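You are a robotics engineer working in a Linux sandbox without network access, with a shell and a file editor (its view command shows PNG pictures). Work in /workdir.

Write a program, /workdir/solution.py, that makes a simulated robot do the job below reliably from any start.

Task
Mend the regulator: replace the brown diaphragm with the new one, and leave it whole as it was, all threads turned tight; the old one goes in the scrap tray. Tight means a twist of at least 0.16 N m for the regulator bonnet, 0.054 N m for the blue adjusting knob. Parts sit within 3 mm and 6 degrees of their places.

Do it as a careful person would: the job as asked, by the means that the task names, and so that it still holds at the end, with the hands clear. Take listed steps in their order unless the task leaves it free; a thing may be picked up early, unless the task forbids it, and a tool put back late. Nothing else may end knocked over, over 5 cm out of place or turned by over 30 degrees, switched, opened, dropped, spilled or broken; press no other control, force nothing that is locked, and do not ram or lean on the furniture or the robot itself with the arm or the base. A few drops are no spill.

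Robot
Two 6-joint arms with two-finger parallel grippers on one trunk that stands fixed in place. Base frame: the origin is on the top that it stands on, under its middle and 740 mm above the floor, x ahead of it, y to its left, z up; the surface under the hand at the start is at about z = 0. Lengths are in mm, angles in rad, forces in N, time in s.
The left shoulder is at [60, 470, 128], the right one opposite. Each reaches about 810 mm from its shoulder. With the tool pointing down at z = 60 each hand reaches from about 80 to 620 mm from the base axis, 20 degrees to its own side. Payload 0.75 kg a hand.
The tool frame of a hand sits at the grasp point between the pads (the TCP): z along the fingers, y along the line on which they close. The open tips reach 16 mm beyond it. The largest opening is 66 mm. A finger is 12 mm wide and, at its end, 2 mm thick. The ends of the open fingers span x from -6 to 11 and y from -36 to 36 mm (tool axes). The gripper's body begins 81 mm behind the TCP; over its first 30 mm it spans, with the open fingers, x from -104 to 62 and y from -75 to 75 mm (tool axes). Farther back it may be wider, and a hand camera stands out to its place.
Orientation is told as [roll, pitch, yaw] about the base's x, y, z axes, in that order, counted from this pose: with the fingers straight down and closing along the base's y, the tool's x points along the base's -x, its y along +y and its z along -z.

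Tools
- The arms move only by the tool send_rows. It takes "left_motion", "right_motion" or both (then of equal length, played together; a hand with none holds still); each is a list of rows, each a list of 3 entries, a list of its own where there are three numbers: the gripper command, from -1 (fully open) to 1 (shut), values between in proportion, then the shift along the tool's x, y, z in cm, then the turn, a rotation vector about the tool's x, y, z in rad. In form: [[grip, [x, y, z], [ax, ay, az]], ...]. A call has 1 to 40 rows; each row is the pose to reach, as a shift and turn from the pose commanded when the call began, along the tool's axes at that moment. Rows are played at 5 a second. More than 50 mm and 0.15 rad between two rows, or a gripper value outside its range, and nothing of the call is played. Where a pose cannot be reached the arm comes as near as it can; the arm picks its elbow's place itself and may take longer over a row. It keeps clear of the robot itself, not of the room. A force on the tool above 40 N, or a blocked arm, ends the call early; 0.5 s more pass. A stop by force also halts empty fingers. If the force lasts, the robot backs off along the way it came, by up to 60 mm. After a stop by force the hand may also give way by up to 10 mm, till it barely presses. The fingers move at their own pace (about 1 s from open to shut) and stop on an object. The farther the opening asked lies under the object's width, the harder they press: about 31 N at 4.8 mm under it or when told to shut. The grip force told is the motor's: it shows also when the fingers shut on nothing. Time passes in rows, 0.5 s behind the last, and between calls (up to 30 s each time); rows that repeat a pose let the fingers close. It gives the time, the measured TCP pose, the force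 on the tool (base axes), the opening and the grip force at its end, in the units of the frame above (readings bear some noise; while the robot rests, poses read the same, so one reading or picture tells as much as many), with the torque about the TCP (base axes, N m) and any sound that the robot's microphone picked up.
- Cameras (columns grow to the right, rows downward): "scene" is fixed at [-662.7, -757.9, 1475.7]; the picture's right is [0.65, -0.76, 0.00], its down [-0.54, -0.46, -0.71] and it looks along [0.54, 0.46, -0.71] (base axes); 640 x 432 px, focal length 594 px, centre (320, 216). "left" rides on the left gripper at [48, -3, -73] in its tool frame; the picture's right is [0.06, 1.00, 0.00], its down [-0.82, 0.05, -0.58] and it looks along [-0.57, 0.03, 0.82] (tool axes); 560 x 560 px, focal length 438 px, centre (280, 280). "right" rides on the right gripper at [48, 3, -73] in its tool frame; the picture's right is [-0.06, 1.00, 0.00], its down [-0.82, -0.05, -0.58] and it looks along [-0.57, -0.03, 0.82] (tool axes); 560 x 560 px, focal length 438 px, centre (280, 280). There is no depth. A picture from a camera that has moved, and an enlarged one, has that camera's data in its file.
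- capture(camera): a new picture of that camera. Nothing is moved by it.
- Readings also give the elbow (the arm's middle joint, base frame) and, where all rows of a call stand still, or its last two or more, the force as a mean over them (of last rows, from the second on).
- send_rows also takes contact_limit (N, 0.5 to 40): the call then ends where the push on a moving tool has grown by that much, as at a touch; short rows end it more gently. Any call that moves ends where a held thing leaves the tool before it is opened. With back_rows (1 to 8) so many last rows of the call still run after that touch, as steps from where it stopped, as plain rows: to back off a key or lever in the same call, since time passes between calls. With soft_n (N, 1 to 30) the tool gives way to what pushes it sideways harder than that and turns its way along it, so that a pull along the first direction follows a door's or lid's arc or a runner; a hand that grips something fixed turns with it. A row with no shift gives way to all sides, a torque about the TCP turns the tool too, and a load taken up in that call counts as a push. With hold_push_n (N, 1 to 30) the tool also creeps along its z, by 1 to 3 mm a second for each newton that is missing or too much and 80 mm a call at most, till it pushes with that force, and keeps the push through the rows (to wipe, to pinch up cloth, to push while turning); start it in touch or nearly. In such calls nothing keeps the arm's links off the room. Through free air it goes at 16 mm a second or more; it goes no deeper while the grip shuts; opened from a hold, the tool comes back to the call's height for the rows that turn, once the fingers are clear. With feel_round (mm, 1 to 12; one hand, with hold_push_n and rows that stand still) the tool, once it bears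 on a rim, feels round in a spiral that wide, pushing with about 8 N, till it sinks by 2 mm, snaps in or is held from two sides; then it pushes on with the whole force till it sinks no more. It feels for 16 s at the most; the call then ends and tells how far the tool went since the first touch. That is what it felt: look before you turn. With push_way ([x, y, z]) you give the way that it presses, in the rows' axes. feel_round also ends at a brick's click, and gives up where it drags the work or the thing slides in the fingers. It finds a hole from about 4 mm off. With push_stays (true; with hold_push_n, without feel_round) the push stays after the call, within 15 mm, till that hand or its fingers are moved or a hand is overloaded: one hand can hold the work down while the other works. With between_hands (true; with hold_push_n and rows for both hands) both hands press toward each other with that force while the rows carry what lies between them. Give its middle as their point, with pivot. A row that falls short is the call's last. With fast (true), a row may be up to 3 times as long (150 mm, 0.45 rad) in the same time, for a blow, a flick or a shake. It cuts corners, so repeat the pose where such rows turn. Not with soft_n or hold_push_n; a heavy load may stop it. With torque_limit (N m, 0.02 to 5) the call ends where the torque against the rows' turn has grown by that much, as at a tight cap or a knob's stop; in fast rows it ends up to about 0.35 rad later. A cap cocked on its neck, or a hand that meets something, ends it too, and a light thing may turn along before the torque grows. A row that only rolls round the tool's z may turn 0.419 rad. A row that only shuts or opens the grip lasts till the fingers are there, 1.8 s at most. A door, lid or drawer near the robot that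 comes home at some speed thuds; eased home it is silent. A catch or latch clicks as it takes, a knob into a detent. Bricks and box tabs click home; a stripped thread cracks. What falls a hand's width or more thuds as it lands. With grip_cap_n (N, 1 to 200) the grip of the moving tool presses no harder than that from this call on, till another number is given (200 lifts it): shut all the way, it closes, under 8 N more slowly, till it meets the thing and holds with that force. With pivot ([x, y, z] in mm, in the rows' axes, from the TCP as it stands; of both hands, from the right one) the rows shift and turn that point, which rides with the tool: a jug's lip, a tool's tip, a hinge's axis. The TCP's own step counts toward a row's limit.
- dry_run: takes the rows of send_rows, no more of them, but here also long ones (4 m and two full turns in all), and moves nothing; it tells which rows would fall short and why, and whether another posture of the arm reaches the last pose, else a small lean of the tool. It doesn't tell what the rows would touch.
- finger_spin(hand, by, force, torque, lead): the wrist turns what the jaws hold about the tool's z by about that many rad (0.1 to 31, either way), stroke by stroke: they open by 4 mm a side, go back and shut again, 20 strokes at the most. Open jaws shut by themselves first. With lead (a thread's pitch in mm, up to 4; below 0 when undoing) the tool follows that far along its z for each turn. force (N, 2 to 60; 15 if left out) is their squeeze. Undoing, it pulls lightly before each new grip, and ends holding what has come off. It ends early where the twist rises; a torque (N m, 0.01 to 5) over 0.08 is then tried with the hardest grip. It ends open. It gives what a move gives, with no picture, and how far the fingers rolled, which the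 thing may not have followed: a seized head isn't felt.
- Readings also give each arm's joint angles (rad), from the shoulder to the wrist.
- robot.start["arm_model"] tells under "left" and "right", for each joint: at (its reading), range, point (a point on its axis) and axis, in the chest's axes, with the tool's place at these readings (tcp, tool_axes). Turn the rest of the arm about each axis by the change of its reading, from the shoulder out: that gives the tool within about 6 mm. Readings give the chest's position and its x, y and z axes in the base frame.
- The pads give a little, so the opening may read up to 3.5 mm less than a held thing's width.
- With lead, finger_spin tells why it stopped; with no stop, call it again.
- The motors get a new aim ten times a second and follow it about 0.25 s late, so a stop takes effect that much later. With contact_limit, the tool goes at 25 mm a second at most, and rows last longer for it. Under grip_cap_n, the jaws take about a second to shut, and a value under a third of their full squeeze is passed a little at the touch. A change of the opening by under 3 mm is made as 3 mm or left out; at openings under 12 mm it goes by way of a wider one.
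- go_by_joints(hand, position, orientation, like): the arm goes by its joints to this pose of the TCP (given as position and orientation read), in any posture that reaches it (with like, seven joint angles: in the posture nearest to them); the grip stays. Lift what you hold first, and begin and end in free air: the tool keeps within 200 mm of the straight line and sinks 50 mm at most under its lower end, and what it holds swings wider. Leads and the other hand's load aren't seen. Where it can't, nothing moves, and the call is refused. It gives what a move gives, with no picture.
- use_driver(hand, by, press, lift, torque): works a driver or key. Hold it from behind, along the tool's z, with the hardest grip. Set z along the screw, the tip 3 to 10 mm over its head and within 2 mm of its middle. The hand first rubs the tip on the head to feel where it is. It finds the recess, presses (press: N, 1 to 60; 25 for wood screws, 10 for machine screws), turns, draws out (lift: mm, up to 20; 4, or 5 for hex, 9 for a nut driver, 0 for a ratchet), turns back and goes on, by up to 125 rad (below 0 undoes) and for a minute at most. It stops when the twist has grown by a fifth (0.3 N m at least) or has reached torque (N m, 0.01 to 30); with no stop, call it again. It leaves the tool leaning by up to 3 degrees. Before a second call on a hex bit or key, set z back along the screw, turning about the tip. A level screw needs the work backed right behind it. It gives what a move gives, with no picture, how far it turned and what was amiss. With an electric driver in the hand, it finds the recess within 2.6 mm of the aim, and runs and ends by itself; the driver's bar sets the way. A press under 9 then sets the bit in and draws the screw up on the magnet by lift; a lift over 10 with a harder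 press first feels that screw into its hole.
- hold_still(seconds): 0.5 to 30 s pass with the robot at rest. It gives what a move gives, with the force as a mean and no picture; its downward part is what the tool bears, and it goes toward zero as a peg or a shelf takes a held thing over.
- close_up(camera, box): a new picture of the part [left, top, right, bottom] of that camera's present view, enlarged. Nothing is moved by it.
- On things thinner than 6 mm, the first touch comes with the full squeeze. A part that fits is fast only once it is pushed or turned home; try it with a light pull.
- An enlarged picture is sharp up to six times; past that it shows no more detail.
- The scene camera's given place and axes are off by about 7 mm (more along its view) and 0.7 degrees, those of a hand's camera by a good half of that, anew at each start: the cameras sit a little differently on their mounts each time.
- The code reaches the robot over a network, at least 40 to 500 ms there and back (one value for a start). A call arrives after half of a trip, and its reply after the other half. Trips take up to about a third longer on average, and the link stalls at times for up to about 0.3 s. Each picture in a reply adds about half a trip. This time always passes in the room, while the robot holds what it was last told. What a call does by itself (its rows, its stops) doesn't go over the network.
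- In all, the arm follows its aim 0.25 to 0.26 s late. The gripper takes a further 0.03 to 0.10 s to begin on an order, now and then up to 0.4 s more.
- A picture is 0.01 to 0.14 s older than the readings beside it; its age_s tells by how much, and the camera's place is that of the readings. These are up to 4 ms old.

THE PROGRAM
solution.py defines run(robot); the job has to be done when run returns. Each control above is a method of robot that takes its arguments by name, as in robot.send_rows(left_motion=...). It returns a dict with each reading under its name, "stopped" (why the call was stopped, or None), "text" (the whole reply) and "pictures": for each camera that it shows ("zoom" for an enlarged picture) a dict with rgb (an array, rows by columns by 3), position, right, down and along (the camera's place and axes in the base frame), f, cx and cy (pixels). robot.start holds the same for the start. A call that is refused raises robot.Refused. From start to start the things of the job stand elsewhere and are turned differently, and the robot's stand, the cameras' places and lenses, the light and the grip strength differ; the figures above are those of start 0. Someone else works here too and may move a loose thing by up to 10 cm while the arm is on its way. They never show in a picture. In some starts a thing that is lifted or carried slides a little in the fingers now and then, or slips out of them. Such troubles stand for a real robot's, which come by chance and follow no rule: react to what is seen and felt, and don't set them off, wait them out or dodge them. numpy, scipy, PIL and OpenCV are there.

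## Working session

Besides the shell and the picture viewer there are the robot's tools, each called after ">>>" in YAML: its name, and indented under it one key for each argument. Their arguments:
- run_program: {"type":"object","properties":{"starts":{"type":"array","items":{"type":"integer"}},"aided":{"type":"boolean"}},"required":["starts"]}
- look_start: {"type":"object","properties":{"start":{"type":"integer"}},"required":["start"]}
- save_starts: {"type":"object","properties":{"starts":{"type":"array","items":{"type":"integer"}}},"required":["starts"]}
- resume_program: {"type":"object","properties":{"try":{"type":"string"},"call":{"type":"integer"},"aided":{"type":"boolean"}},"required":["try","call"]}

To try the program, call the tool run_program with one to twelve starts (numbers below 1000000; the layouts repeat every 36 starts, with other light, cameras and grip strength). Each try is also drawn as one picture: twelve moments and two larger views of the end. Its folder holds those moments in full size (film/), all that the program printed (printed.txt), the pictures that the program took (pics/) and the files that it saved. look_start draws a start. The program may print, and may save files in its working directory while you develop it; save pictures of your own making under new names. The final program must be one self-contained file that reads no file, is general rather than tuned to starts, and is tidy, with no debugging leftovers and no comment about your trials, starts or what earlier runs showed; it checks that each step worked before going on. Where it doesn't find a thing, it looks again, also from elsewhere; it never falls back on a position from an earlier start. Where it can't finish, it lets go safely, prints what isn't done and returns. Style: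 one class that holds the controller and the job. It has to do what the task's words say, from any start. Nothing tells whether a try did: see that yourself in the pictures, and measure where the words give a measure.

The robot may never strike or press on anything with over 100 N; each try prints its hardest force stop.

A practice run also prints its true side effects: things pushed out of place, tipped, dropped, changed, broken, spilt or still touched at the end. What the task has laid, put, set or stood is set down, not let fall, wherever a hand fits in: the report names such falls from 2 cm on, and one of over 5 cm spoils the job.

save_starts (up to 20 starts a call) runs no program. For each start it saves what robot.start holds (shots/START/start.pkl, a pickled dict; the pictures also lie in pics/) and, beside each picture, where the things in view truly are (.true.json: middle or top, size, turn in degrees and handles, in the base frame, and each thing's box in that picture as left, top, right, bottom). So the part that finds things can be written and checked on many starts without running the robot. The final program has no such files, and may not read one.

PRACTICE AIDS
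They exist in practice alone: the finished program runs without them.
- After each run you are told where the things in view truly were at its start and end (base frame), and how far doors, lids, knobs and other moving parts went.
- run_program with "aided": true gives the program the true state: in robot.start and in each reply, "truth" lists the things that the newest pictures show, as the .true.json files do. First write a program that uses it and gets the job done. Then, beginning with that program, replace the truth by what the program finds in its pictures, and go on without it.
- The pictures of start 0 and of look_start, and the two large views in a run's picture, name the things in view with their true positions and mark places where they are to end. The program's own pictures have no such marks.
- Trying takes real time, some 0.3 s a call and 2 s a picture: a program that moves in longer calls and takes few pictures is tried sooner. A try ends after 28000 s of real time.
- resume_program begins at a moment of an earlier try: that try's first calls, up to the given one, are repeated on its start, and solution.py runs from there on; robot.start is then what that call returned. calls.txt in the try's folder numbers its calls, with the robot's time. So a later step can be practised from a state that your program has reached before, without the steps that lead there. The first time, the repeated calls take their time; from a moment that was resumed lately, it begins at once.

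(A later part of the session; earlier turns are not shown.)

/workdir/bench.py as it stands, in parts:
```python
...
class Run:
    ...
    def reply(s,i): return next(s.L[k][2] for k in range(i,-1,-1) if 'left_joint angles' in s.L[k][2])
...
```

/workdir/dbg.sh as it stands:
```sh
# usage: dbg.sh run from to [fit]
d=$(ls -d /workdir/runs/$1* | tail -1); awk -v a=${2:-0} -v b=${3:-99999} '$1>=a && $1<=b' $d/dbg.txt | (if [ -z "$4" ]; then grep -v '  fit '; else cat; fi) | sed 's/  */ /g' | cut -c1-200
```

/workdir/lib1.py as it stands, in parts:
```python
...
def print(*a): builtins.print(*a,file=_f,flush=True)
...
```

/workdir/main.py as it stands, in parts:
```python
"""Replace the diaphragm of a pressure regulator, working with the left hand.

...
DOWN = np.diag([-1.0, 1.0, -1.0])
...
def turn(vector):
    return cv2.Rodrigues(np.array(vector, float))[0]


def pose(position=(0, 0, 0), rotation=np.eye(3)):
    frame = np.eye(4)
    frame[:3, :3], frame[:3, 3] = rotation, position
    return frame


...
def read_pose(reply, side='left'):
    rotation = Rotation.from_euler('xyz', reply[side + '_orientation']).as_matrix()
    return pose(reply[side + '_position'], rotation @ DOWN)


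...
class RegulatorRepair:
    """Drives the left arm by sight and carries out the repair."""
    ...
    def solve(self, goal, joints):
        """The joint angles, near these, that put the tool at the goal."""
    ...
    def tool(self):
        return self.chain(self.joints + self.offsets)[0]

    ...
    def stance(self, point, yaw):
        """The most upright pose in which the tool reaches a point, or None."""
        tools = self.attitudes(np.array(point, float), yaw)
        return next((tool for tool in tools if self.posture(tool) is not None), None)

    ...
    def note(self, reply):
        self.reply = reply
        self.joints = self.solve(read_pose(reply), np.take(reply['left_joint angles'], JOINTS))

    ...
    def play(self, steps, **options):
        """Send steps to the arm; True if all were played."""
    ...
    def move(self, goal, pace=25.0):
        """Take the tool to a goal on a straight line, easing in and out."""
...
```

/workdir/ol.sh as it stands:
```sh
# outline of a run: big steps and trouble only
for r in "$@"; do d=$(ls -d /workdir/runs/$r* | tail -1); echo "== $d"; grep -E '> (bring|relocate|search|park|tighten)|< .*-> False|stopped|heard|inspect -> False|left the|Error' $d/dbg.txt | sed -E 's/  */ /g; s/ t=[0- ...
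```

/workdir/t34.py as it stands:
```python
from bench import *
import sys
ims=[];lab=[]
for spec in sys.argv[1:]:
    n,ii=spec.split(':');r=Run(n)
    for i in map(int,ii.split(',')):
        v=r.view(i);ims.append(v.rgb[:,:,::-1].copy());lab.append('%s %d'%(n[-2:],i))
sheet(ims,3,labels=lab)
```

```bash
cd /workdir && sh dbg.sh 047_start10 258 312 | grep -E "choose|inspect|TRUE spring|detect" | cut -c1-150 | head -40; sh dbg.sh 047_start20 210 228 | cut -c1-150 | grep -v site
```

```text
 258 detect view spring button <[267.5 429.5 16.1] t119.5 y77> 40 -> <[264.1 430.3 16. ] t119.4 y77> 
 260 choose -> <[263.3 422.6 24.1] t-4.0 y84> 
 265 detect view spring button <[264.1 430.3 16. ] t119.4 y77> 40 -> <[263.5 431.1 16.2] t119.0 y77> 
 269 detect view spring button <[263.5 431.1 16.2] t119.0 y77> 40 -> <[263.6 431.1 16.4] t119.6 y77> 
 270 TRUE spring button [264.0, 419.0, 11.0] tilt 120 [-7.0, 30.0]
 272 TRUE spring button [264.0, 419.0, 23.0] tilt 120 [4.0, 42.0]
 273 inspect -> True in_hand [-7.2 0.04 8.94] axis [51.9 1.7] place <[265.2 431.4 27.6] t119.2 y87>
 274 TRUE spring button [265.0, 419.0, 24.0] tilt 120 [5.0, 43.0]
 274 choose -> <[263. 433.6 24.8] t-4.8 y-26> 
 275 TRUE spring button [263.0, 419.0, 46.0] tilt 120 [27.0, 65.0]
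 276 TRUE spring button [262.0, 427.0, 47.0] tilt 117 [29.0, 66.0]
 277 TRUE spring button [262.0, 432.0, 47.0] tilt 120 [28.0, 65.0]
 278 TRUE spring button [262.0, 433.0, 37.0] tilt 120 [19.0, 56.0]
 279 inspect -> True in_hand [-7.2 0.04 8.96] axis [51.9 1.7] place <[269.5 430.8 42. ] t119.8 y-28>
 280 TRUE spring button [263.0, 432.0, 16.0] tilt 120 [-3.0, 35.0]
 281 inspect -> True in_hand [-7.11 -0. 8.83] axis [51.9 1.8] place <[269.8 429.5 20.6] t119.8 y-28>
 282 TRUE spring button [261.0, 432.0, 13.0] tilt 119 [-6.0, 31.0]
 283 TRUE spring button [260.0, 432.0, 11.0] tilt 119 [-7.0, 30.0]
 287 detect view spring button <[267.6 429.6 15.9] t118.6 y-29> 40 -> <[267.4 429.9 15.7] t119.0 y-77> 
 289 choose -> <[260. 433.8 23.7] t-8.0 y-27> 
 292 detect view spring button <[267.4 429.9 15.7] t119.0 y-77> 40 -> <[266.8 429.9 16. ] t118.9 y-77> 
 295 detect view spring button <[266.8 429.9 16. ] t118.9 y-77> 40 -> <[267.3 430.4 16.1] t119.3 y-77> 
 298 TRUE spring button [259.0, 433.0, 23.0] tilt 119 [5.0, 42.0]
 299 inspect -> True in_hand [-6.88 0.24 9.32] axis [53.5 0.2] place <[266.5 430.5 28.1] t119.0 y-28>
 300 TRUE spring button [260.0, 433.0, 25.0] tilt 119 [6.0, 43.0]
 300 choose -> <[262.6 433.6 24.6] t-8.7 y-28> 
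 301 TRUE spring button [259.0, 433.0, 29.0] tilt 119 [11.0, 48.0]
 302 TRUE spring button [263.0, 432.0, 36.0] tilt 120 [18.0, 55.0]
 303 TRUE spring button [263.0, 433.0, 37.0] tilt 120 [18.0, 55.0]
 303 inspect -> True in_hand [-6.88 0.24 9.34] axis [53.5 0.2] place <[269.9 430.3 41.3] t119.8 y-28>
 304 TRUE spring button [263.0, 432.0, 16.0] tilt 120 [-3.0, 34.0]
 305 inspect -> True in_hand [-6.87 0.24 9.29] axis [53.4 0.2] place <[270.2 429.6 20.3] t119.8 y-28>
 306 TRUE spring button [261.0, 432.0, 13.0] tilt 119 [-5.0, 31.0]
 307 TRUE spring button [260.0, 432.0, 11.0] tilt 119 [-7.0, 30.0]
 311 detect view spring button <[268.3 429.5 16. ] t118.8 y-29> 40 -> <[267.4 429.6 16.4] t118.9 y-29> 
 210 INJECT spring button 35
 211 inspect -> False 
 211 < park -> False 
 211 > pick spring button t=486.1
 213 !! None every row is in reach
 213 admits <[139.7 279.8 63.4] t-0.0 y-67> -> True 
 213 choose -> <[139.7 279.8 63.4] t-0.0 y-67> 
 214 move -> True n=1 at <[139.7 279.9 82.4] t-0.5 y-67> err [ 0. 1. -0.9] F[0.4, -1.5, -6.4]
 215 move -> True n=1 at <[139.8 279.9 89. ] t-0.2 y-67> err [-0.1 -0.1 0.5] F[1.5, -1.8, -6.7]
 216 detect view spring button <[139.7 279.9 35.4] t0.5 y-67> 40 -> None 
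 217 move -> True n=1 at <[139.5 279.1 89.5] t-0.1 y-67> err [ 0.2 0.7 -0.6] F[0.8, -1.7, 1.9]
 217 > relocate spring button t=494.6
 218 move -> True n=1 at <[138.1 279.5 150.5] t-0.2 y-67> err [ 1.5 -0.3 -1. ] F[1.4, -1.3, -6.1]
 219 move -> True n=1 at <[137.2 280.4 260. ] t-0.3 y-67> err [ 0.9 -0.9 0. ] F[-1.2, 4.9, -5.4]
 219 > search spring button t=499.3
 220 move -> True n=1 at <[137.1 279.9 260. ] t-0.3 y-67> err [0.1 0.5 0. ] F[-1.9, 4.3, -6.0]
 222 move -> True n=2 at <[209.8 400.6 299. ] t-0.3 y-90> err [ 0.2 -0.6 1. ] F[-3.4, 1.4, -6.0]
 223 detect view spring button <[201.4 299.7 0. ] t0.0 y0> 220 -> None 
 224 move -> True n=1 at <[170.3 260.1 300.1] t-0.3 y-154> err [-0.3 -0.1 -0.1] F[-2.1, 5.6, -5.4]
 225 detect view spring button <[ 76.9 222.2 0. ] t0.0 y0> 220 -> <[137.8 271.6 -0.7] t0.8 y0> 
 227 move -> True n=2 at <[ 77.1 341.1 301.9] t-3.8 y-35> err [ 2. -0.8 2.1] F[2.0, -2.9, 2.7]
 228 detect view spring button <[137.8 271.6 -0.7] t0.8 y0> 40 -> <[137.1 271.5 0.8] t0.5 y-0> 
 228 < search -> None 
 228 < relocate -> None 
 228 < pick -> False 
 228 > pick spring button t=552.4
```

```bash
cd /workdir && d=runs/047_start2; grep -E '> (bring|relocate|search|park|tighten)|< .*-> False|stopped|heard|inspect -> False|left the|Error' $d/dbg.txt | sed -E 's/  */ /g; s/ t=[0-9.]+//; s/ (g|None) / /; s/diaphragm//; s/\(the readings.*//; s/\(view.*//' | grep -v "torque\|twist" | cut -c1-70 | tr '\n' ';'; echo; awk '$1>=310 && $1<=345' $d/dbg.txt | grep -v '  fit \|site' | sed 's/  */ /g' | cut -c1-150 | head -70
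```

```text
 60 > search scrap tray ; 63 > search new  ; 66 > bring new  g; 80 > park new ; 86 < park -> False ; 87 > park new ; 90 < park -> False ; 91 > park new ; 98 < park -> False ; 99 > park new ; 151 > bring bonnet g; 197 > park bonnet; 211 < park -> False ; 222 < pick -> False ; 233 < pick -> False ; 245 < pick -> False ; 256 < pick -> False ; 268 < pick -> False ; 279 < pick -> False ; 291 < pick -> False ; 301 < pick -> False ; 314 < pick -> False ; 326 < pick -> False ; 335 !! stopped in row 13 (left hand): the force on the tool passed it; 338 < pick -> False ; 358 > park bonnet; 374 > bring spring button g; 387 > park spring button; 397 inspect -> False ; 397 < park -> False ; 403 < pick -> False ; 411 > relocate spring button; 414 < pick -> False ; 420 < pick -> False ; 426 < pick -> False ; 451 > park spring button; 484 > park spring button; 501 > bring spring g; 519 > park spring; 530 inspect -> False ; 530 < park -> False ; 536 < pick -> False ; 553 > park spring;
 310 settle -> False n=2 at <[242.8 207.8 127.7] t-1.7 y167> err [ 1.5 -3.5 5.9] F[-4.6, 7.1, -3.4]
 311 TRUE regulator bonnet [251.0, 212.0, 32.0] tilt 0 [0.0, 64.0]
 311 TRUE blue adjusting knob [251.0, 212.0, 80.0] tilt 0 [60.0, 100.0]
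 311 move -> True n=1 at <[236.8 215.1 38.2] t-3.4 y167> err [ 7.5 -10.8 16.4] F[1.7, -3.5, 5.8]
 313 settle -> False n=2 at <[241.6 209.2 46.9] t-1.4 y167> err [ 2.7 -4.9 5.8] F[0.4, -1.4, -6.9]
 314 move -> True n=1 at <[241.7 208.4 128.2] t-1.4 y167> err [ 2.6 -4.1 5.4] F[1.5, -1.5, -6.5]
 314 < pick -> False 
 314 > pick bonnet t=761.0
 316 !! None every row is in reach
 316 admits <[242.1 206. 54.5] t-16.0 y-38> -> True 
 316 choose -> <[242.1 206. 54.5] t-16.0 y-38> 
 319 move -> True n=3 at <[219.9 229.6 121. ] t-13.9 y-39> err [ 4.6 -9.7 11.3] F[4.5, -7.3, 1.2]
 320 detect view bonnet <[244.4 204.4 -0.4] t0.2 y-0> 40 -> <[244.6 206.3 -0.3] t0.4 y0> 
 322 settle -> False n=2 at <[223. 225.3 126.5] t-14.4 y-38> err [ 2.1 -3.5 5.9] F[-3.7, 6.1, -2.9]
 323 move -> True n=1 at <[235.8 220. 38.2] t-12.8 y-38> err [ 7. -12. 18.4] F[0.0, -0.6, 5.0]
 325 settle -> False n=2 at <[240.2 213.2 47.1] t-15.6 y-38> err [ 2.6 -5.2 7.5] F[4.6, -7.9, -2.5]
 326 move -> True n=1 at <[222.8 225.6 126.8] t-14.7 y-38> err [ 2.3 -3.8 5.6] F[1.2, -1.8, -7.9]
 326 < pick -> False 
 326 > pick bonnet t=791.4
 328 !! None every row is in reach
 328 admits <[244.9 206.3 52.7] t-0.0 y-141> -> True 
 328 choose -> <[244.9 206.3 52.7] t-0.0 y-141> 
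 329 move -> True n=1 at <[221.4 226.7 127.1] t-14.3 y-38> err [ 1.6 -1.3 3. ] F[1.3, -2.9, -3.4]
 331 move -> True n=2 at <[243.2 209.1 121. ] t-2.0 y-141> err [ 1.7 -2.8 12.8] F[-4.7, 6.1, -1.9]
 332 detect view bonnet <[244.6 206.3 -0.3] t0.4 y0> 40 -> <[244.7 206.1 -0.1] t0.3 y-0> 
 334 settle -> False n=2 at <[242.2 209.4 128.3] t-1.1 y-141> err [ 2.5 -3.5 5.6] F[-5.2, 6.5, -2.6]
 335 !! stopped in row 13 (left hand): the force on the tool passed its limit at 59 N (the readings are from after the stop); the commanded pose is no
 335 TRUE regulator bonnet [247.0, 217.0, 32.0] tilt 0 [0.0, 64.0]
 335 TRUE blue adjusting knob [247.0, 217.0, 80.0] tilt 0 [60.0, 100.0]
 335 move -> False n=1 at <[237.7 217.7 64.7] t-3.3 y-141> err [ 7.1 -11.9 -9.9] F[-3.2, 4.0, 2.8]
 336 !! None stops so far: 1, the hardest at 59 N
 336 TRUE regulator bonnet [248.0, 216.0, 32.0] tilt 0 [0.0, 64.0]
 336 TRUE blue adjusting knob [248.0, 216.0, 80.0] tilt 0 [60.0, 100.0]
 337 !! None stops so far: 1, the hardest at 59 N
 337 TRUE regulator bonnet [248.0, 215.0, 32.0] tilt 0 [0.0, 64.0]
 337 TRUE blue adjusting knob [248.0, 215.0, 80.0] tilt 0 [60.0, 100.0]
 337 settle -> False n=2 at <[245.3 202.9 56.3] t-0.6 y-142> err [-0.6 3. -3.4] F[6.7, -8.9, -1.3]
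 338 !! None stops so far: 1, the hardest at 59 N
 338 move -> True n=1 at <[246.3 200.6 148.5] t-2.6 y-141> err [ -1.6 5.3 -14.6] F[0.6, -1.5, -7.3]
 338 < pick -> False 
 338 > pick bonnet t=818.9
 339 !! None stops so far: 1, the hardest at 59 N
 340 !! None every row is in reach
 340 admits <[244.1 205.5 53.4] t-4.0 y31> -> True 
 340 choose -> <[244.1 205.5 53.4] t-4.0 y31> 
 341 !! None stops so far: 1, the hardest at 59 N
 341 move -> True n=1 at <[247.8 197.6 169.3] t-4.8 y-141> err [ -1.4 2.9 -11.9] F[1.1, -1.7, -6.0]
 342 !! None stops so far: 1, the hardest at 59 N
 343 !! None stops so far: 1, the hardest at 59 N
 344 !! None stops so far: 1, the hardest at 59 N
 344 move -> True n=3 at <[236.3 203.3 154.7] t-4.1 y31> err [ 3. -0.7 2.7] F[-2.6, 5.1, -1.0]
 345 !! None stops so far: 1, the hardest at 59 N
 345 move -> True n=1 at <[238.8 201.2 135.7] t-4.0 y31> err [ 0.5 1.4 -1.5] F[0.9, -1.3, 3.7]
```

```bash
cd /workdir && d=runs/047_start2; grep "< calibrate" $d/dbg.txt | sed 's/  */ /g' | cut -c1-300; awk '$1>=66 && $1<=235' $d/dbg.txt | grep -E ' (move|settle|creep|> [a-z_]+) ' | sed -E 's/  */ /g; s/ F\[.*//; s/ -> True//; s/ t=.*//' | cut -c1-90 | tr '\n' ';'; cat t31.py
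```

```text
 35 < calibrate -> None offsets [-0. 0.04 -0.07 2.47 0.45 1.55] mount [ 1.4 -1.35 5.18 -0.21 0.06 -0.01] reg <[145. 315.5 -0.3] t0.0 y-0> gain [1.05 0.99 0.96] sag [-11. -5. -4. 10. 1. -6.] drag [3. 9. 6. 2. 3. 4.]
 66 > bring new diaphragm g; 66 > pick new diaphragm; 70 move n=2 at <[ 52.3 148.6 149.9] t-35.8 y-164> err [-2. -1.1 0.8]; 71 move n=1 at <[ 53.2 145.8 48.2] t-35.8 y-164> err [-2.9 1.7 -0.6]; 73 settle n=1 at <[ 50.8 147.4 48.4] t-36.1 y-165> err [-1.3 0.3 0. ]; 74 move n=1 at <[ 34.2 142.2 27.5] t-36.1 y-165> err [-1.1 0.9 -0.5]; 75 settle n=1 at <[ 33.6 142.9 24.2] t-36.2 y-165> err [-0.6 0.2 0.9]; 79 move n=1 at <[ 33.9 143.1 34.4] t-36.0 y-165> err [-0.3 -0.4 2.2]; 80 > park new diaphragm; 82 move n=1 at <[ 33. 145.2 141.9] t-35.8 y-165> err [ 0.9 -2.1 1.4]; 86 move -> False n=4 at <[ 90.8 427.3 144.9] t-1.6 y-19> err [ 61.6 278.7 -1.5]; 87 > park new diaphragm; 90 move -> False n=2 at <[ 90.7 427.6 144.4] t-1.8 y-19> err [128.5 329.4 -62.2]; 91 > park new diaphragm; 93 move n=1 at <[ 85.5 431.6 193.1] t-5.1 y-20> err [ 5.2 -3.9 5.9]; 96 move n=3 at <[180.1 145.3 182.3] t-30.5 y-171> err [ 3. -5.2 16.6]; 97 move n=1 at <[177.3 150.2 35.4] t-30.3 y-171> err [ 5.8 -10.1 15. ]; 98 > set_down new diaphragm <[180. 140. 0.] t0.0 y-173>; 98 move -> False n=0 at <[177.3 150.2 35.4] t-30.3 y-171> err [ -2.7 -10.7 -6.8]; 99 > park new diaphragm; 101 move n=1 at <[176.8 155.2 183.3] t-31.9 y-170> err [ 0.5 -5. 15.7]; 105 move n=4 at <[190.5 638.5 205.9] t-9.7 y85> err [ 0. -3.1 -7. ]; 106 move n=1 at <[187. 645.4 54.5] t-10.2 y86> err [ 3.5 -10. -4.9]; 107 > set_down new diaphragm <[190. 630. -0.] t0.0 y85>; 108 move n=1 at <[186.9 643.3 31.8] t-10.6 y86> err [ 3.6 -8.1 -2.7]; 117 creep -0.50 [-0.07 -0.21 25.56] n=8 at <[178. 655.5 24.6] t-12.1 y87>; 117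 > release new diaphragm; 120 move n=1 at <[175.4 675.8 62.3] t-10.8 y87> err [ 2.1 -7.8 -4.8]; 121 > back_off_knob; 122 move n=1 at <[177.1 677.2 181.6] t-10.3 y86> err [-1.6 -1.4 -3.3]; 124 move n=2 at <[136.4 321.3 171.4] t-4.1 y-1> err [ 8.6 -5.8 13.3]; 126 move n=1 at <[131.6 327.8 166.6] t-4.1 y-2> err [ 5.7 -7.2 13.4]; 127 move n=1 at <[141.6 321.3 168.9] t-3.1 y-1> err [ 3.4 -5.7 10.8]; 128 > unscrew knob 12.57; 131 move n=1 at <[140.1 321.9 137.1] t-2.5 y159> err [ 4.9 -6.4 9.6]; 133 settle -> False n=2 at <[143.1 319.2 142.4] t-1.9 y159> err [ 1.9 -3.7 4.3]; 139 settle -> False n=2 at <[144. 318.3 141.9] t-1.2 y159> err [ 1. -2.8 4.8]; 145 settle -> False n=2 at <[142.9 317.4 143.2] t-1.5 y158> err [ 2.1 -1.9 3.5]; 149 move n=1 at <[142.7 318.8 175.8] t-1.8 y38> err [ 1.8 -2.4 4.2]; 150 move n=1 at <[143.4 314.5 177. ] t-0.6 y-1> err [1.6 1. 2.7]; 151 > bring bonnet g; 151 > unscrew_bonnet; 151 > unscrew bonnet 22.46; 154 move n=1 at <[142.4 322.4 97.1] t-2.2 y-176> err [ 2.6 -6.8 9.6]; 156 settle -> False n=2 at <[143.6 318.3 103. ] t-0.6 y-177> err [ 1.4 -2.7 3.7]; 163 settle -> False n=3 at <[144.1 318.4 103.6] t-0.3 y-176> err [ 0.9 -2.9 3.1]; 170 settle -> False n=3 at <[144.4 317.6 104.1] t-0.5 y-175> err [ 0.6 -2. 2.6]; 177 settle -> False n=3 at <[144.2 317.3 104.3] t-0.4 y-176> err [ 0.8 -1.8 2.4]; 184 settle -> False n=3 at <[143.8 317.4 104.3] t-0.9 y-176> err [ 1.2 -1.9 2.3]; 191 settle -> False n=3 at <[144.1 317.3 104.3] t-0.7 y-175> err [ 0.9 -1.8 2.4]; 194 move n=1 at <[146.3 318.5 111.2] t-0.7 y48> err [ 1. -1.4 2.4]; 196 move n=1 at <[144.1 321.5 162. ] t-1.6 y48> err [ 2.2 -3. 2.9]; 197 > park bonnet; 199 move n=1 at <[142.7 323. 202.6] t-2.4 y48> err [ 1.5 -1.5 2.5]; 202 move n=3 at <[257.1 169.1 190.4] t-1.7 y-159> err [-0.5 -0.5 14.8]; 203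 move n=1 at <[251.6 176.6 90.1] t-2.7 y-159> err [ 4.9 -8. 19.1]; 204 > set_down bonnet <[260. 170. -0.] t0.0 y-159>; 205 move n=1 at <[252.7 177.7 45.7] t-2.0 y-159> err [ 3.9 -9.1 7.4]; 207 creep -0.50 [ 1.44 0.84 45.68] n=1 at <[253.1 177.8 43.1] t-1.9 y-159>; 207 > release bonnet; 210 move n=1 at <[246.6 181. 107.6] t-3.2 y-160> err [ 3.1 -2.6 10. ]; 211 > pick bonnet; 214 move n=1 at <[244.1 184.3 115.5] t-4.1 y-160> err [ 2.5 -3.5 9.7]; 215 move n=1 at <[253.3 181.9 123.4] t-1.0 y-159> err [ 2.4 -2.6 8.1]; 218 settle -> False n=2 at <[250.7 186.6 126.5] t-1.1 y-159> err [ 1.9 -5.4 7.1]; 219 move n=1 at <[245.6 192.2 37.1] t-3.0 y-159> err [ 7.1 -11. 17.5]; 221 settle -> False n=2 at <[249.4 187. 44.5] t-1.2 y-159> err [ 3.2 -5.8 8.1]; 222 move n=1 at <[249.5 185.6 126.3] t-1.5 y-159> err [ 3.1 -4.4 7.3]; 222 > pick bonnet; 226 move n=2 at <[244.6 196.9 122. ] t-2.0 y-73> err [ 6.2 -9.6 11.9]; 229 settle -> False n=2 at <[244.9 197.9 127.2] t-2.4 y-73> err [ 3.4 -3.8 7.1]; 230 move n=1 at <[241.7 200.9 36.9] t-1.2 y-74> err [ 8.2 -12.3 18.7]; 232 settle -> False n=2 at <[246.5 193.6 46.9] t-2.7 y-74> err [ 3.4 -5. 6.7]; 233 move n=1 at <[245.7 198. 128.4] t-2.6 y-74> err [ 2.6 -3.9 6. ]; 233 > pick bonnet;from bench import *
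import sys
r=Run(sys.argv[1]);j=r.job;a,b=int(sys.argv[2]),int(sys.argv[3])
aim=read_pose(r.L[0][2]);prev=None
for i,(n,k,rep) in enumerate(r.L):
    if n=='send_rows' and 'left_motion' in k:
        row=k['left_motion'][-1];aim=aim@pose(np.array(row[1])*10,turn(row[2]))
        if rep['stopped'] or 'as far as' in rep['text']: aim=read_pose(rep)
        q=j.solve(read_pose(rep),np.take(rep['left_joint angles'],JOINTS));c=j.solve(aim,q)
        if a<=i<=b: print(i,'q',(q*1e3).round(),'moved',((q-prev)*1e3).round(),'cmd-q',((c-q)*1e3).round(),'j2 %.3f'%rep['left_joint angles'][2])
        prev=q
print(j.limits)
```

```bash
cd /workdir && python3 t31.py 047_start2 78 100 | cut -c1-170; awk '$1>=80 && $1<=92' runs/047_start2/dbg.txt | grep -E '!!|choose|admits' | sed 's/  */ /g' | cut -c1-420; grep -l "as far as" runs/0[34]*/dbg.txt | tr '\n' ' '; grep -h "as far as" runs/*/dbg.txt | sed -E 's/^ *[0-9]+ +//; s/[0-9]+/N/g' | cut -c1-260 | sort | uniq -c | sort -rn | head
```

```text
79 q [ 1284.   156.  2234.   758.   949. -2173.] moved [ -0. -26. -13. -27.  32.  37.] cmd-q [ -0. -20.  -5.  13.   7.   0.] j2 0.000
82 q [ 1288.   -76.  2087.   623.  1229. -1882.] moved [   3. -232. -147. -135.  280.  291.] cmd-q [ -4. -10. -17.  15.  14.  -4.] j2 0.000
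83 q [ 1263.  -322.  2289.   490.  1170. -1328.] moved [ -25. -246.  202. -133.  -60.  555.] cmd-q [ -5. -10.  -1.  14.   6.  -0.] j2 0.000
84 q [1161. -896. 2545.  110. 1452.  121.] moved [-102. -574.  256. -380.  282. 1449.] cmd-q [-18.  -1.   2.  12.   6.  -8.] j2 0.000
85 q [  755. -1117.  2583.   -16.  1685.   491.] moved [-405. -220.   38. -127.  234.  369.] cmd-q [ 0. -0.  0.  0.  0.  0.] j2 0.000
86 q [  853. -1117.  2584.   -18.  1682.   490.] moved [98.  0.  1. -1. -4. -1.] cmd-q [  5.  11.  -2.  27. -31.  -8.] j2 0.000
89 q [  848. -1115.  2585.   -16.  1681.   480.] moved [-5.  1.  1.  2. -0. -9.] cmd-q [-0.  0. -0. -0. -0. -0.] j2 0.000
90 q [  845. -1116.  2585.   -17.  1682.   480.] moved [-3. -1.  0. -1.  1. -0.] cmd-q [ 9. -1. -2. -1. -0.  9.] j2 0.000
93 q [  860. -1052.  2410.   -12.  1860.   494.] moved [  15.   64. -175.    4.  178.   13.] cmd-q [-17. -10. -29.  14. -16. -12.] j2 0.000
94 q [ 940. -518. 2227.  164. 1624. -569.] moved [   81.   534.  -183.   176.  -236. -1062.] cmd-q [  5. -20. -41.  13.  -3.  -4.] j2 0.000
95 q [  967.    89.  1700.   385.  1629. -2020.] moved [   26.   607.  -527.   221.     5. -1451.] cmd-q [  5. -21. -59.  14.  23.  -3.] j2 0.000
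96 q [  967.   124.  1662.   401.  1644. -2095.] moved [  0.  34. -38.  16.  15. -75.] cmd-q [  6. -23. -59.  10.  18.  -1.] j2 0.000
97 q [  967.   313.  1931.   423.  1230. -2292.] moved [   1.  190.  269.   22. -414. -196.] cmd-q [  9. -36. -33.   8.  10.   1.] j2 0.000
[[-1.1  -1.82  0.03 -3.05 -1.83 -3.05]
 [ 1.33  1.22  3.11  3.05  2.2   3.05]]
 81 !! None every row is in reach
 81 admits <[152.3 706.1 25.2] t-35.1 y121> -> True 
 81 choose -> <[152.3 706.1 25.2] t-35.1 y121> 
 85 !! None left hand out of reach, approached as far as the arm can: row 12 (row 12: the arm would meet the robot's body; short by 8.0 mm and 0.07 rad) | the left upper arm leant on something, up to 14 N
 86 !! None the left upper arm leant on something, up to 15 N
 88 !! None every row is in reach
 88 admits <[219.2 757. 25.4] t-28.5 y79> -> True 
 88 choose -> <[219.2 757. 25.4] t-28.5 y79> 
 89 !! None left hand out of reach, approached as far as the arm can: row 1 (row 1: the arm would meet the robot's body; short by 4.0 mm and 0.017 rad) | the left upper arm leant on something, up to 15 N
 90 !! None the left upper arm leant on something, up to 16 N
 92 !! None every row is in reach
 92 admits <[183.1 140.1 25.4] t-28.5 y-173> -> True 
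 92 choose -> <[183.1 140.1 25.4] t-28.5 y-173> 
runs/035_start11/dbg.txt runs/047_start2/dbg.txt runs/047_start20/dbg.txt      40 !! None left hand out of reach, approached as far as the arm can: row N (row N: the arm would meet the robot's body; short by N.N mm and N.N rad)
     10 !! None left hand out of reach, approached as far as the arm can: row N (row N: the arm would meet the other arm; short by N.N mm and N.N rad)
      2 !! None left hand out of reach, approached as far as the arm can: row N (row N: the arm would meet the robot's body; short by N.N mm and N.N rad) | the left upper arm leant on something, up to N N
      1 !! None right hand out of reach, approached as far as the arm can: row N (row N: joint N at its end (N is at the shoulder); short by N.N mm and N.N rad)
```

```bash
cd /workdir && grep -H "leant" runs/*/dbg.txt | cut -d: -f1 | uniq -c; grep -H "as far as" runs/035_start11/dbg.txt runs/047_start20/dbg.txt | sed 's/  */ /g' | cut -c1-200 | head; grep -h "!! stopped" runs/0[34]*/dbg.txt | sed -E 's/^ *[0-9]+ +//; s/[0-9]+/N/g' | cut -c1-230 | sort | uniq -c | sort -rn | head -8; sh dbg.sh 047_start20 216 216 fit | cut -c1-100 | head -8; awk '$1>=426 && $1<=440' runs/047_start2/dbg.txt | grep -E 'choose|move|settle|leant|!! .*touch' | sed 's/  */ /g' | cut -c1-130; python3 t34.py 047_start20:216 047_start2:435,447
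```

```text
      1 runs/034_start17/dbg.txt
      5 runs/047_start2/dbg.txt
runs/035_start11/dbg.txt: 70 !! None left hand out of reach, approached as far as the arm can: row 3 (row 3: the arm would meet the robot's body; short by 4.0 mm and 0.035 rad)
runs/047_start20/dbg.txt: 231 !! None left hand out of reach, approached as far as the arm can: row 2 (row 2: the arm would meet the robot's body; short by 7.0 mm and 0.017 rad)
     92 !! stopped in row N (left hand): the torque grew by the amount asked; the commanded pose is now the measured one stopped in row N (left hand): the torque grew by the amount asked; the commanded pose is now the measured one
      9 !! stopped in row N (left hand): the force on the tool passed its limit at N N (the readings are from after the stop); the commanded pose is now the measured one stops so far: N, the hardest at N N | stopped in row N (left hand): 
      3 !! stopped in row N (left hand): the held thing left the tool; the commanded pose is now the measured one stopped in row N (left hand): the held thing left the tool; the commanded pose is now the measured one
      2 !! stopped in row N (left hand): the torque grew by the amount asked; the commanded pose is now the measured one stops so far: N, the hardest at N N | stopped in row N (left hand): the torque grew by the amount asked; the commande
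      2 !! stopped in row N (left hand): the held thing left the tool; the commanded pose is now the measured one stops so far: N, the hardest at N N | stopped in row N (left hand): the held thing left the tool; the commanded pose is now 
      2 !! stopped in row N (left hand): the force on the tool changed by as much as was asked; the commanded pose now lies on the row's line, as far along as the tool got stopped in row N (left hand): the force on the tool changed by as 
 216 fit <lambd fit(<[141.8 282.2 34.5] t3.5 y-67> 16 0.14)
 216 fit <lambd fit(<[138.1 270.6 -0.2] t0.3 y-0> 64 0.53)
 216 fit <lambd fit(<[137.9 271. 19.1] t-4.3 y-134> 59 0.42)
 216 fit <lambd fit(<[133.9 261.7 4. ] t43.1 y4> 35 0.29)
 216 fit <lambd fit(<[134.3 261.8 3.4] t42.7 y3> 31 0.26)
 216 fit <lambd fit(<[130.6 274.5 2. ] t42.2 y7> 33 0.26)
 216 fit <lambd fit(<[130.2 271.6 -0.1] t42.4 y1> 36 0.29)
 216 fit <lambd fit(<[130.4 272.7 -0. ] t41.6 y4> 35 0.28)
 428 choose -> <[247.1 564. 19.4] t-40.1 y-85> 
 429 move -> True n=1 at <[244.8 587.3 296.9] t-0.5 y101> err [ 2.1 -0.7 -2.3] F[-4.1, -2.6, -6.9]
 432 move -> True n=3 at <[249.7 540.8 297.1] t-40.1 y-84> err [-0.5 0.1 -2.5] F[4.0, -0.2, 3.4]
 434 move -> True n=2 at <[255.5 536.9 49.7] t-40.3 y-84> err [-6.4 4.1 -2.8] F[-0.3, -1.2, 5.9]
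 437 settle -> False n=2 at <[250.8 536.1 46.3] t-40.1 y-85> err [-2.2 3.3 -0.2] F[-3.9, 1.9, -2.0]
 438 move -> True n=1 at <[249.1 559.4 20.3] t-39.8 y-85> err [-2.5 3.1 0.3] F[1.0, -1.7, 6.3]
```

View /workdir/v/a.jpg

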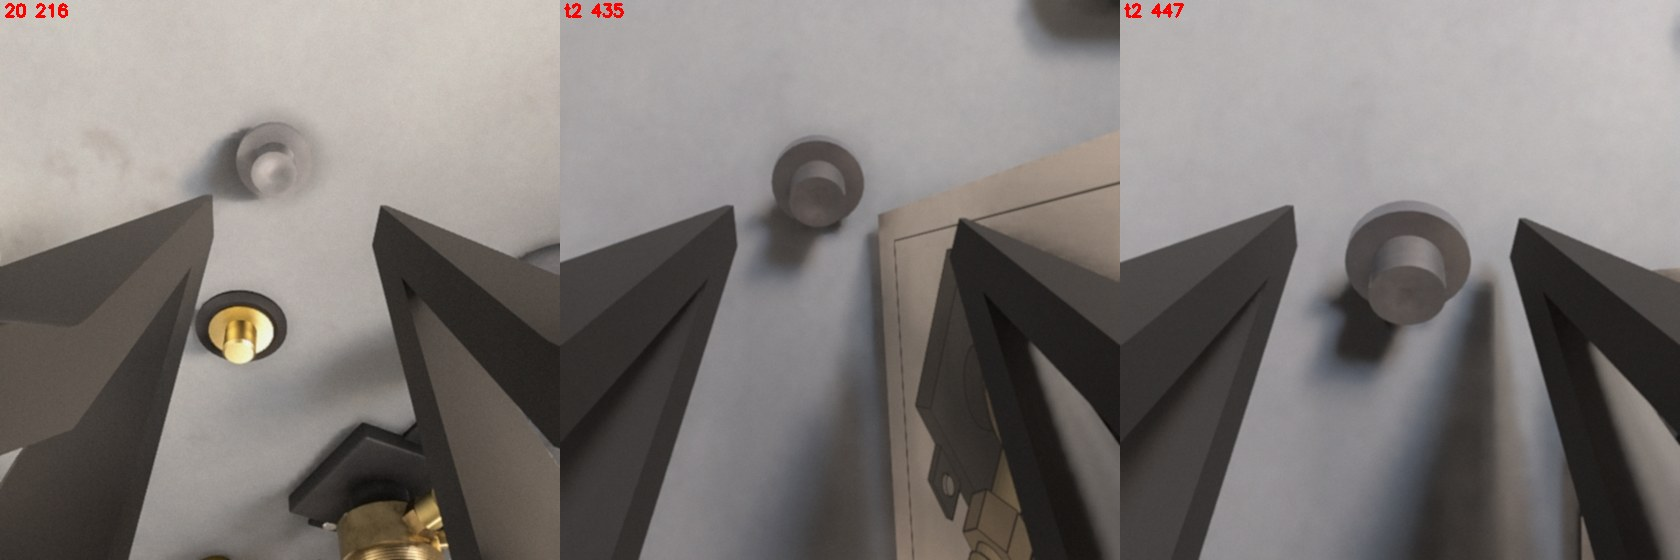

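```bash
cd /workdir && cat > exp4.py <<'EOF'

# ---- experiment: what is the commanded pose after go_by_joints / a shortfall
def _exp(job):
    def show(tag):
        c=job.solve(job.aim,job.joints);print(tag,'cmd-q',((c-job.joints)*1e3).round(),'pos',job.tool[:3,3].round(1))
    def tour(tag):
        for x,y,yaw in ((210,300,-1.57),(260,300,0.5),(210,300,-2.6)):
            job.move(job.stance([x,y,250],yaw));show(tag)
    def gbj(goal):
        rep=job.robot.go_by_joints(hand='left',position=goal[:3,3].tolist(),orientation=Rotation.from_matrix(goal[:3,:3]@DOWN).as_euler('xyz').tolist())
        job.note(rep);job.aim=goal;print([l for l in rep['text'].split('\n') if not l.startswith(('left_','right_','chest'))])
    tour('before');tour('before')
    gbj(job.aim);show('same')
    job.play(np.zeros((2,6)));show('zero rows')
    tour('after')
    job.aim=job.aim@pose([8,0,0],turn([0.03,0.02,0]))
    tour('spoilt')
    gbj(read_pose(job.reply));show('same');job.play(np.zeros((2,6)));show('zero rows')
    tour('mended');tour('mended')
    job.move(job.stance([60,200,200],-1.5));print(job.move(job.stance([130,700,200],1.2)),job.reply['text'][-200:]);show('short')
    try: gbj(read_pose(job.reply))
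    except job.robot.Refused as e: print('refused',e)
    show('same');tour('last')
RegulatorRepair.run=_exp
EOF
cat main.py hook.py exp4.py > solution.py && python3 -c "import solution"
```

```text
(no output)
```

>>> run_program:
  starts: [13]
  aided: true

```text
start 13: the program ran to its end; ended at 195 s after 51 calls; force stops 0; side effects: none; picture: runs/048_start13/film.png
truly, at the start (base frame, mm): new diaphragm middle [195.0, 81.0, 9.0], turned 139.0 degrees; regulator bonnet middle [300.0, 120.0, 84.0], turned -90.0 degrees; blue adjusting knob middle [300.0, 120.0, 129.0], turned -90.0 degrees; scrap tray top [222.0, -150.0, 4.0], turned -78.0 degrees; scrap tray middle [222.0, -150.0, 15.0], turned -78.0 degrees; leaflet middle [574.0, 34.0, 133.0], turned -100.0 degrees; blue hose plug middle [418.0, -355.0, 9.0], turned -90.0 degrees
truly, at the end (base frame, mm): new diaphragm middle [195.0, 81.0, 9.0], turned 139.0 degrees; regulator bonnet middle [300.0, 120.0, 84.0], turned -90.0 degrees; blue adjusting knob middle [300.0, 120.0, 129.0], turned -90.0 degrees; scrap tray top [222.0, -150.0, 4.0], turned -78.0 degrees; scrap tray middle [222.0, -150.0, 15.0], turned -78.0 degrees; leaflet middle [574.0, 34.0, 133.0], turned -100.0 degrees; blue hose plug middle [418.0, -355.0, 9.0], turned -90.0 degrees
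before cmd-q [-1. -2.  3. -1.  3. -2.] pos [209.8 300.5 250.3]
before cmd-q [  2.   6. -11.  -4.   0.   3.] pos [260.4 299.8 249.3]
before cmd-q [ 5. -2.  3. -2.  3. -1.] pos [209.8 302.1 250.6]
before cmd-q [ -3.   8. -11.   6.   3.   2.] pos [209.9 298.6 249.7]
before cmd-q [-5.  5. -8. -3.  0.  3.] pos [258.8 297.9 250.3]
before cmd-q [ 6. -1.  3. -2.  4. -4.] pos [210.5 302.  250.3]
['t: 53.5']
same cmd-q [ 4. -1. -1. -1.  3. -0.] pos [209.7 302.5 249.1]
zero rows cmd-q [ 2. -3. -1. -1.  1. -2.] pos [209.5 302.5 248.8]
after cmd-q [  1.  -2. -15.   1.  -3.   2.] pos [209.4 299.8 246.2]
after cmd-q [ -8.  -1. -17.  -0.  -1.   5.] pos [258.7 299.  247.7]
after cmd-q [  1. -15.   2.  -1.   1.  -4.] pos [210.9 299.9 247.9]
spoilt cmd-q [-10.  10. -20. -25.  17.  -6.] pos [204.3 296.  250.8]
spoilt cmd-q [ -7.  22. -36. -28.  18. -11.] pos [254.9 298.8 250.3]
spoilt cmd-q [ -4.  12. -17. -27.  19. -16.] pos [205.3 299.  249.4]
['t: 105.7']
same cmd-q [ 0.  0. -0.  0.  0.  0.] pos [205.3 299.  249.3]
zero rows cmd-q [-0. -1. -1.  0. -0. -0.] pos [205.2 299.1 249. ]
mended cmd-q [ -1.  -1. -15.   0.   4.  11.] pos [213.6 302.3 250.8]
mended cmd-q [ -4.  -1. -18.   0.   2.   3.] pos [261.  300.  249.7]
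mended cmd-q [  4. -13.   0.  -1.  -1. -10.] pos [211.1 300.7 249.4]
mended cmd-q [ -1. -14.  -0.   1.  -5.   4.] pos [210.3 300.5 249. ]
mended cmd-q [ -0.  -4. -12.  -1.  -4.   6.] pos [261.  299.7 250.8]
mended cmd-q [  3. -16.   4.  -0.  -2.  -2.] pos [211.4 300.9 250. ]
False ]
right_elbow: [148.0, -307.1, 372.0]
left joints allow a turn about the tool's z of: [2.793, -3.316]
chest position: [0.1, -0.1, 128.1]
chest axes: [[1.0, 0.0, 0.0], [0.0, 1.0, 0.0], [0.0, 0.0, 1.0]]
short cmd-q [-1. -1. -0.  8. -4. -1.] pos [ 60.3 200.9 199.3]
['t: 167.5']
same cmd-q [ 1. -2.  0. -2. -1.  1.] pos [ 60.1 200.9 199. ]
last cmd-q [ -4.   2. -17.  -3.   5.  -4.] pos [209.2 299.5 249.9]
last cmd-q [ -6.  -3. -14.  -0.  -3.  -0.] pos [259.6 298.9 250. ]
last cmd-q [  3. -15.   3.   2.  -0. -10.] pos [211.3 301.2 250.4]
calls 52 t 194.6 cpu 1
```

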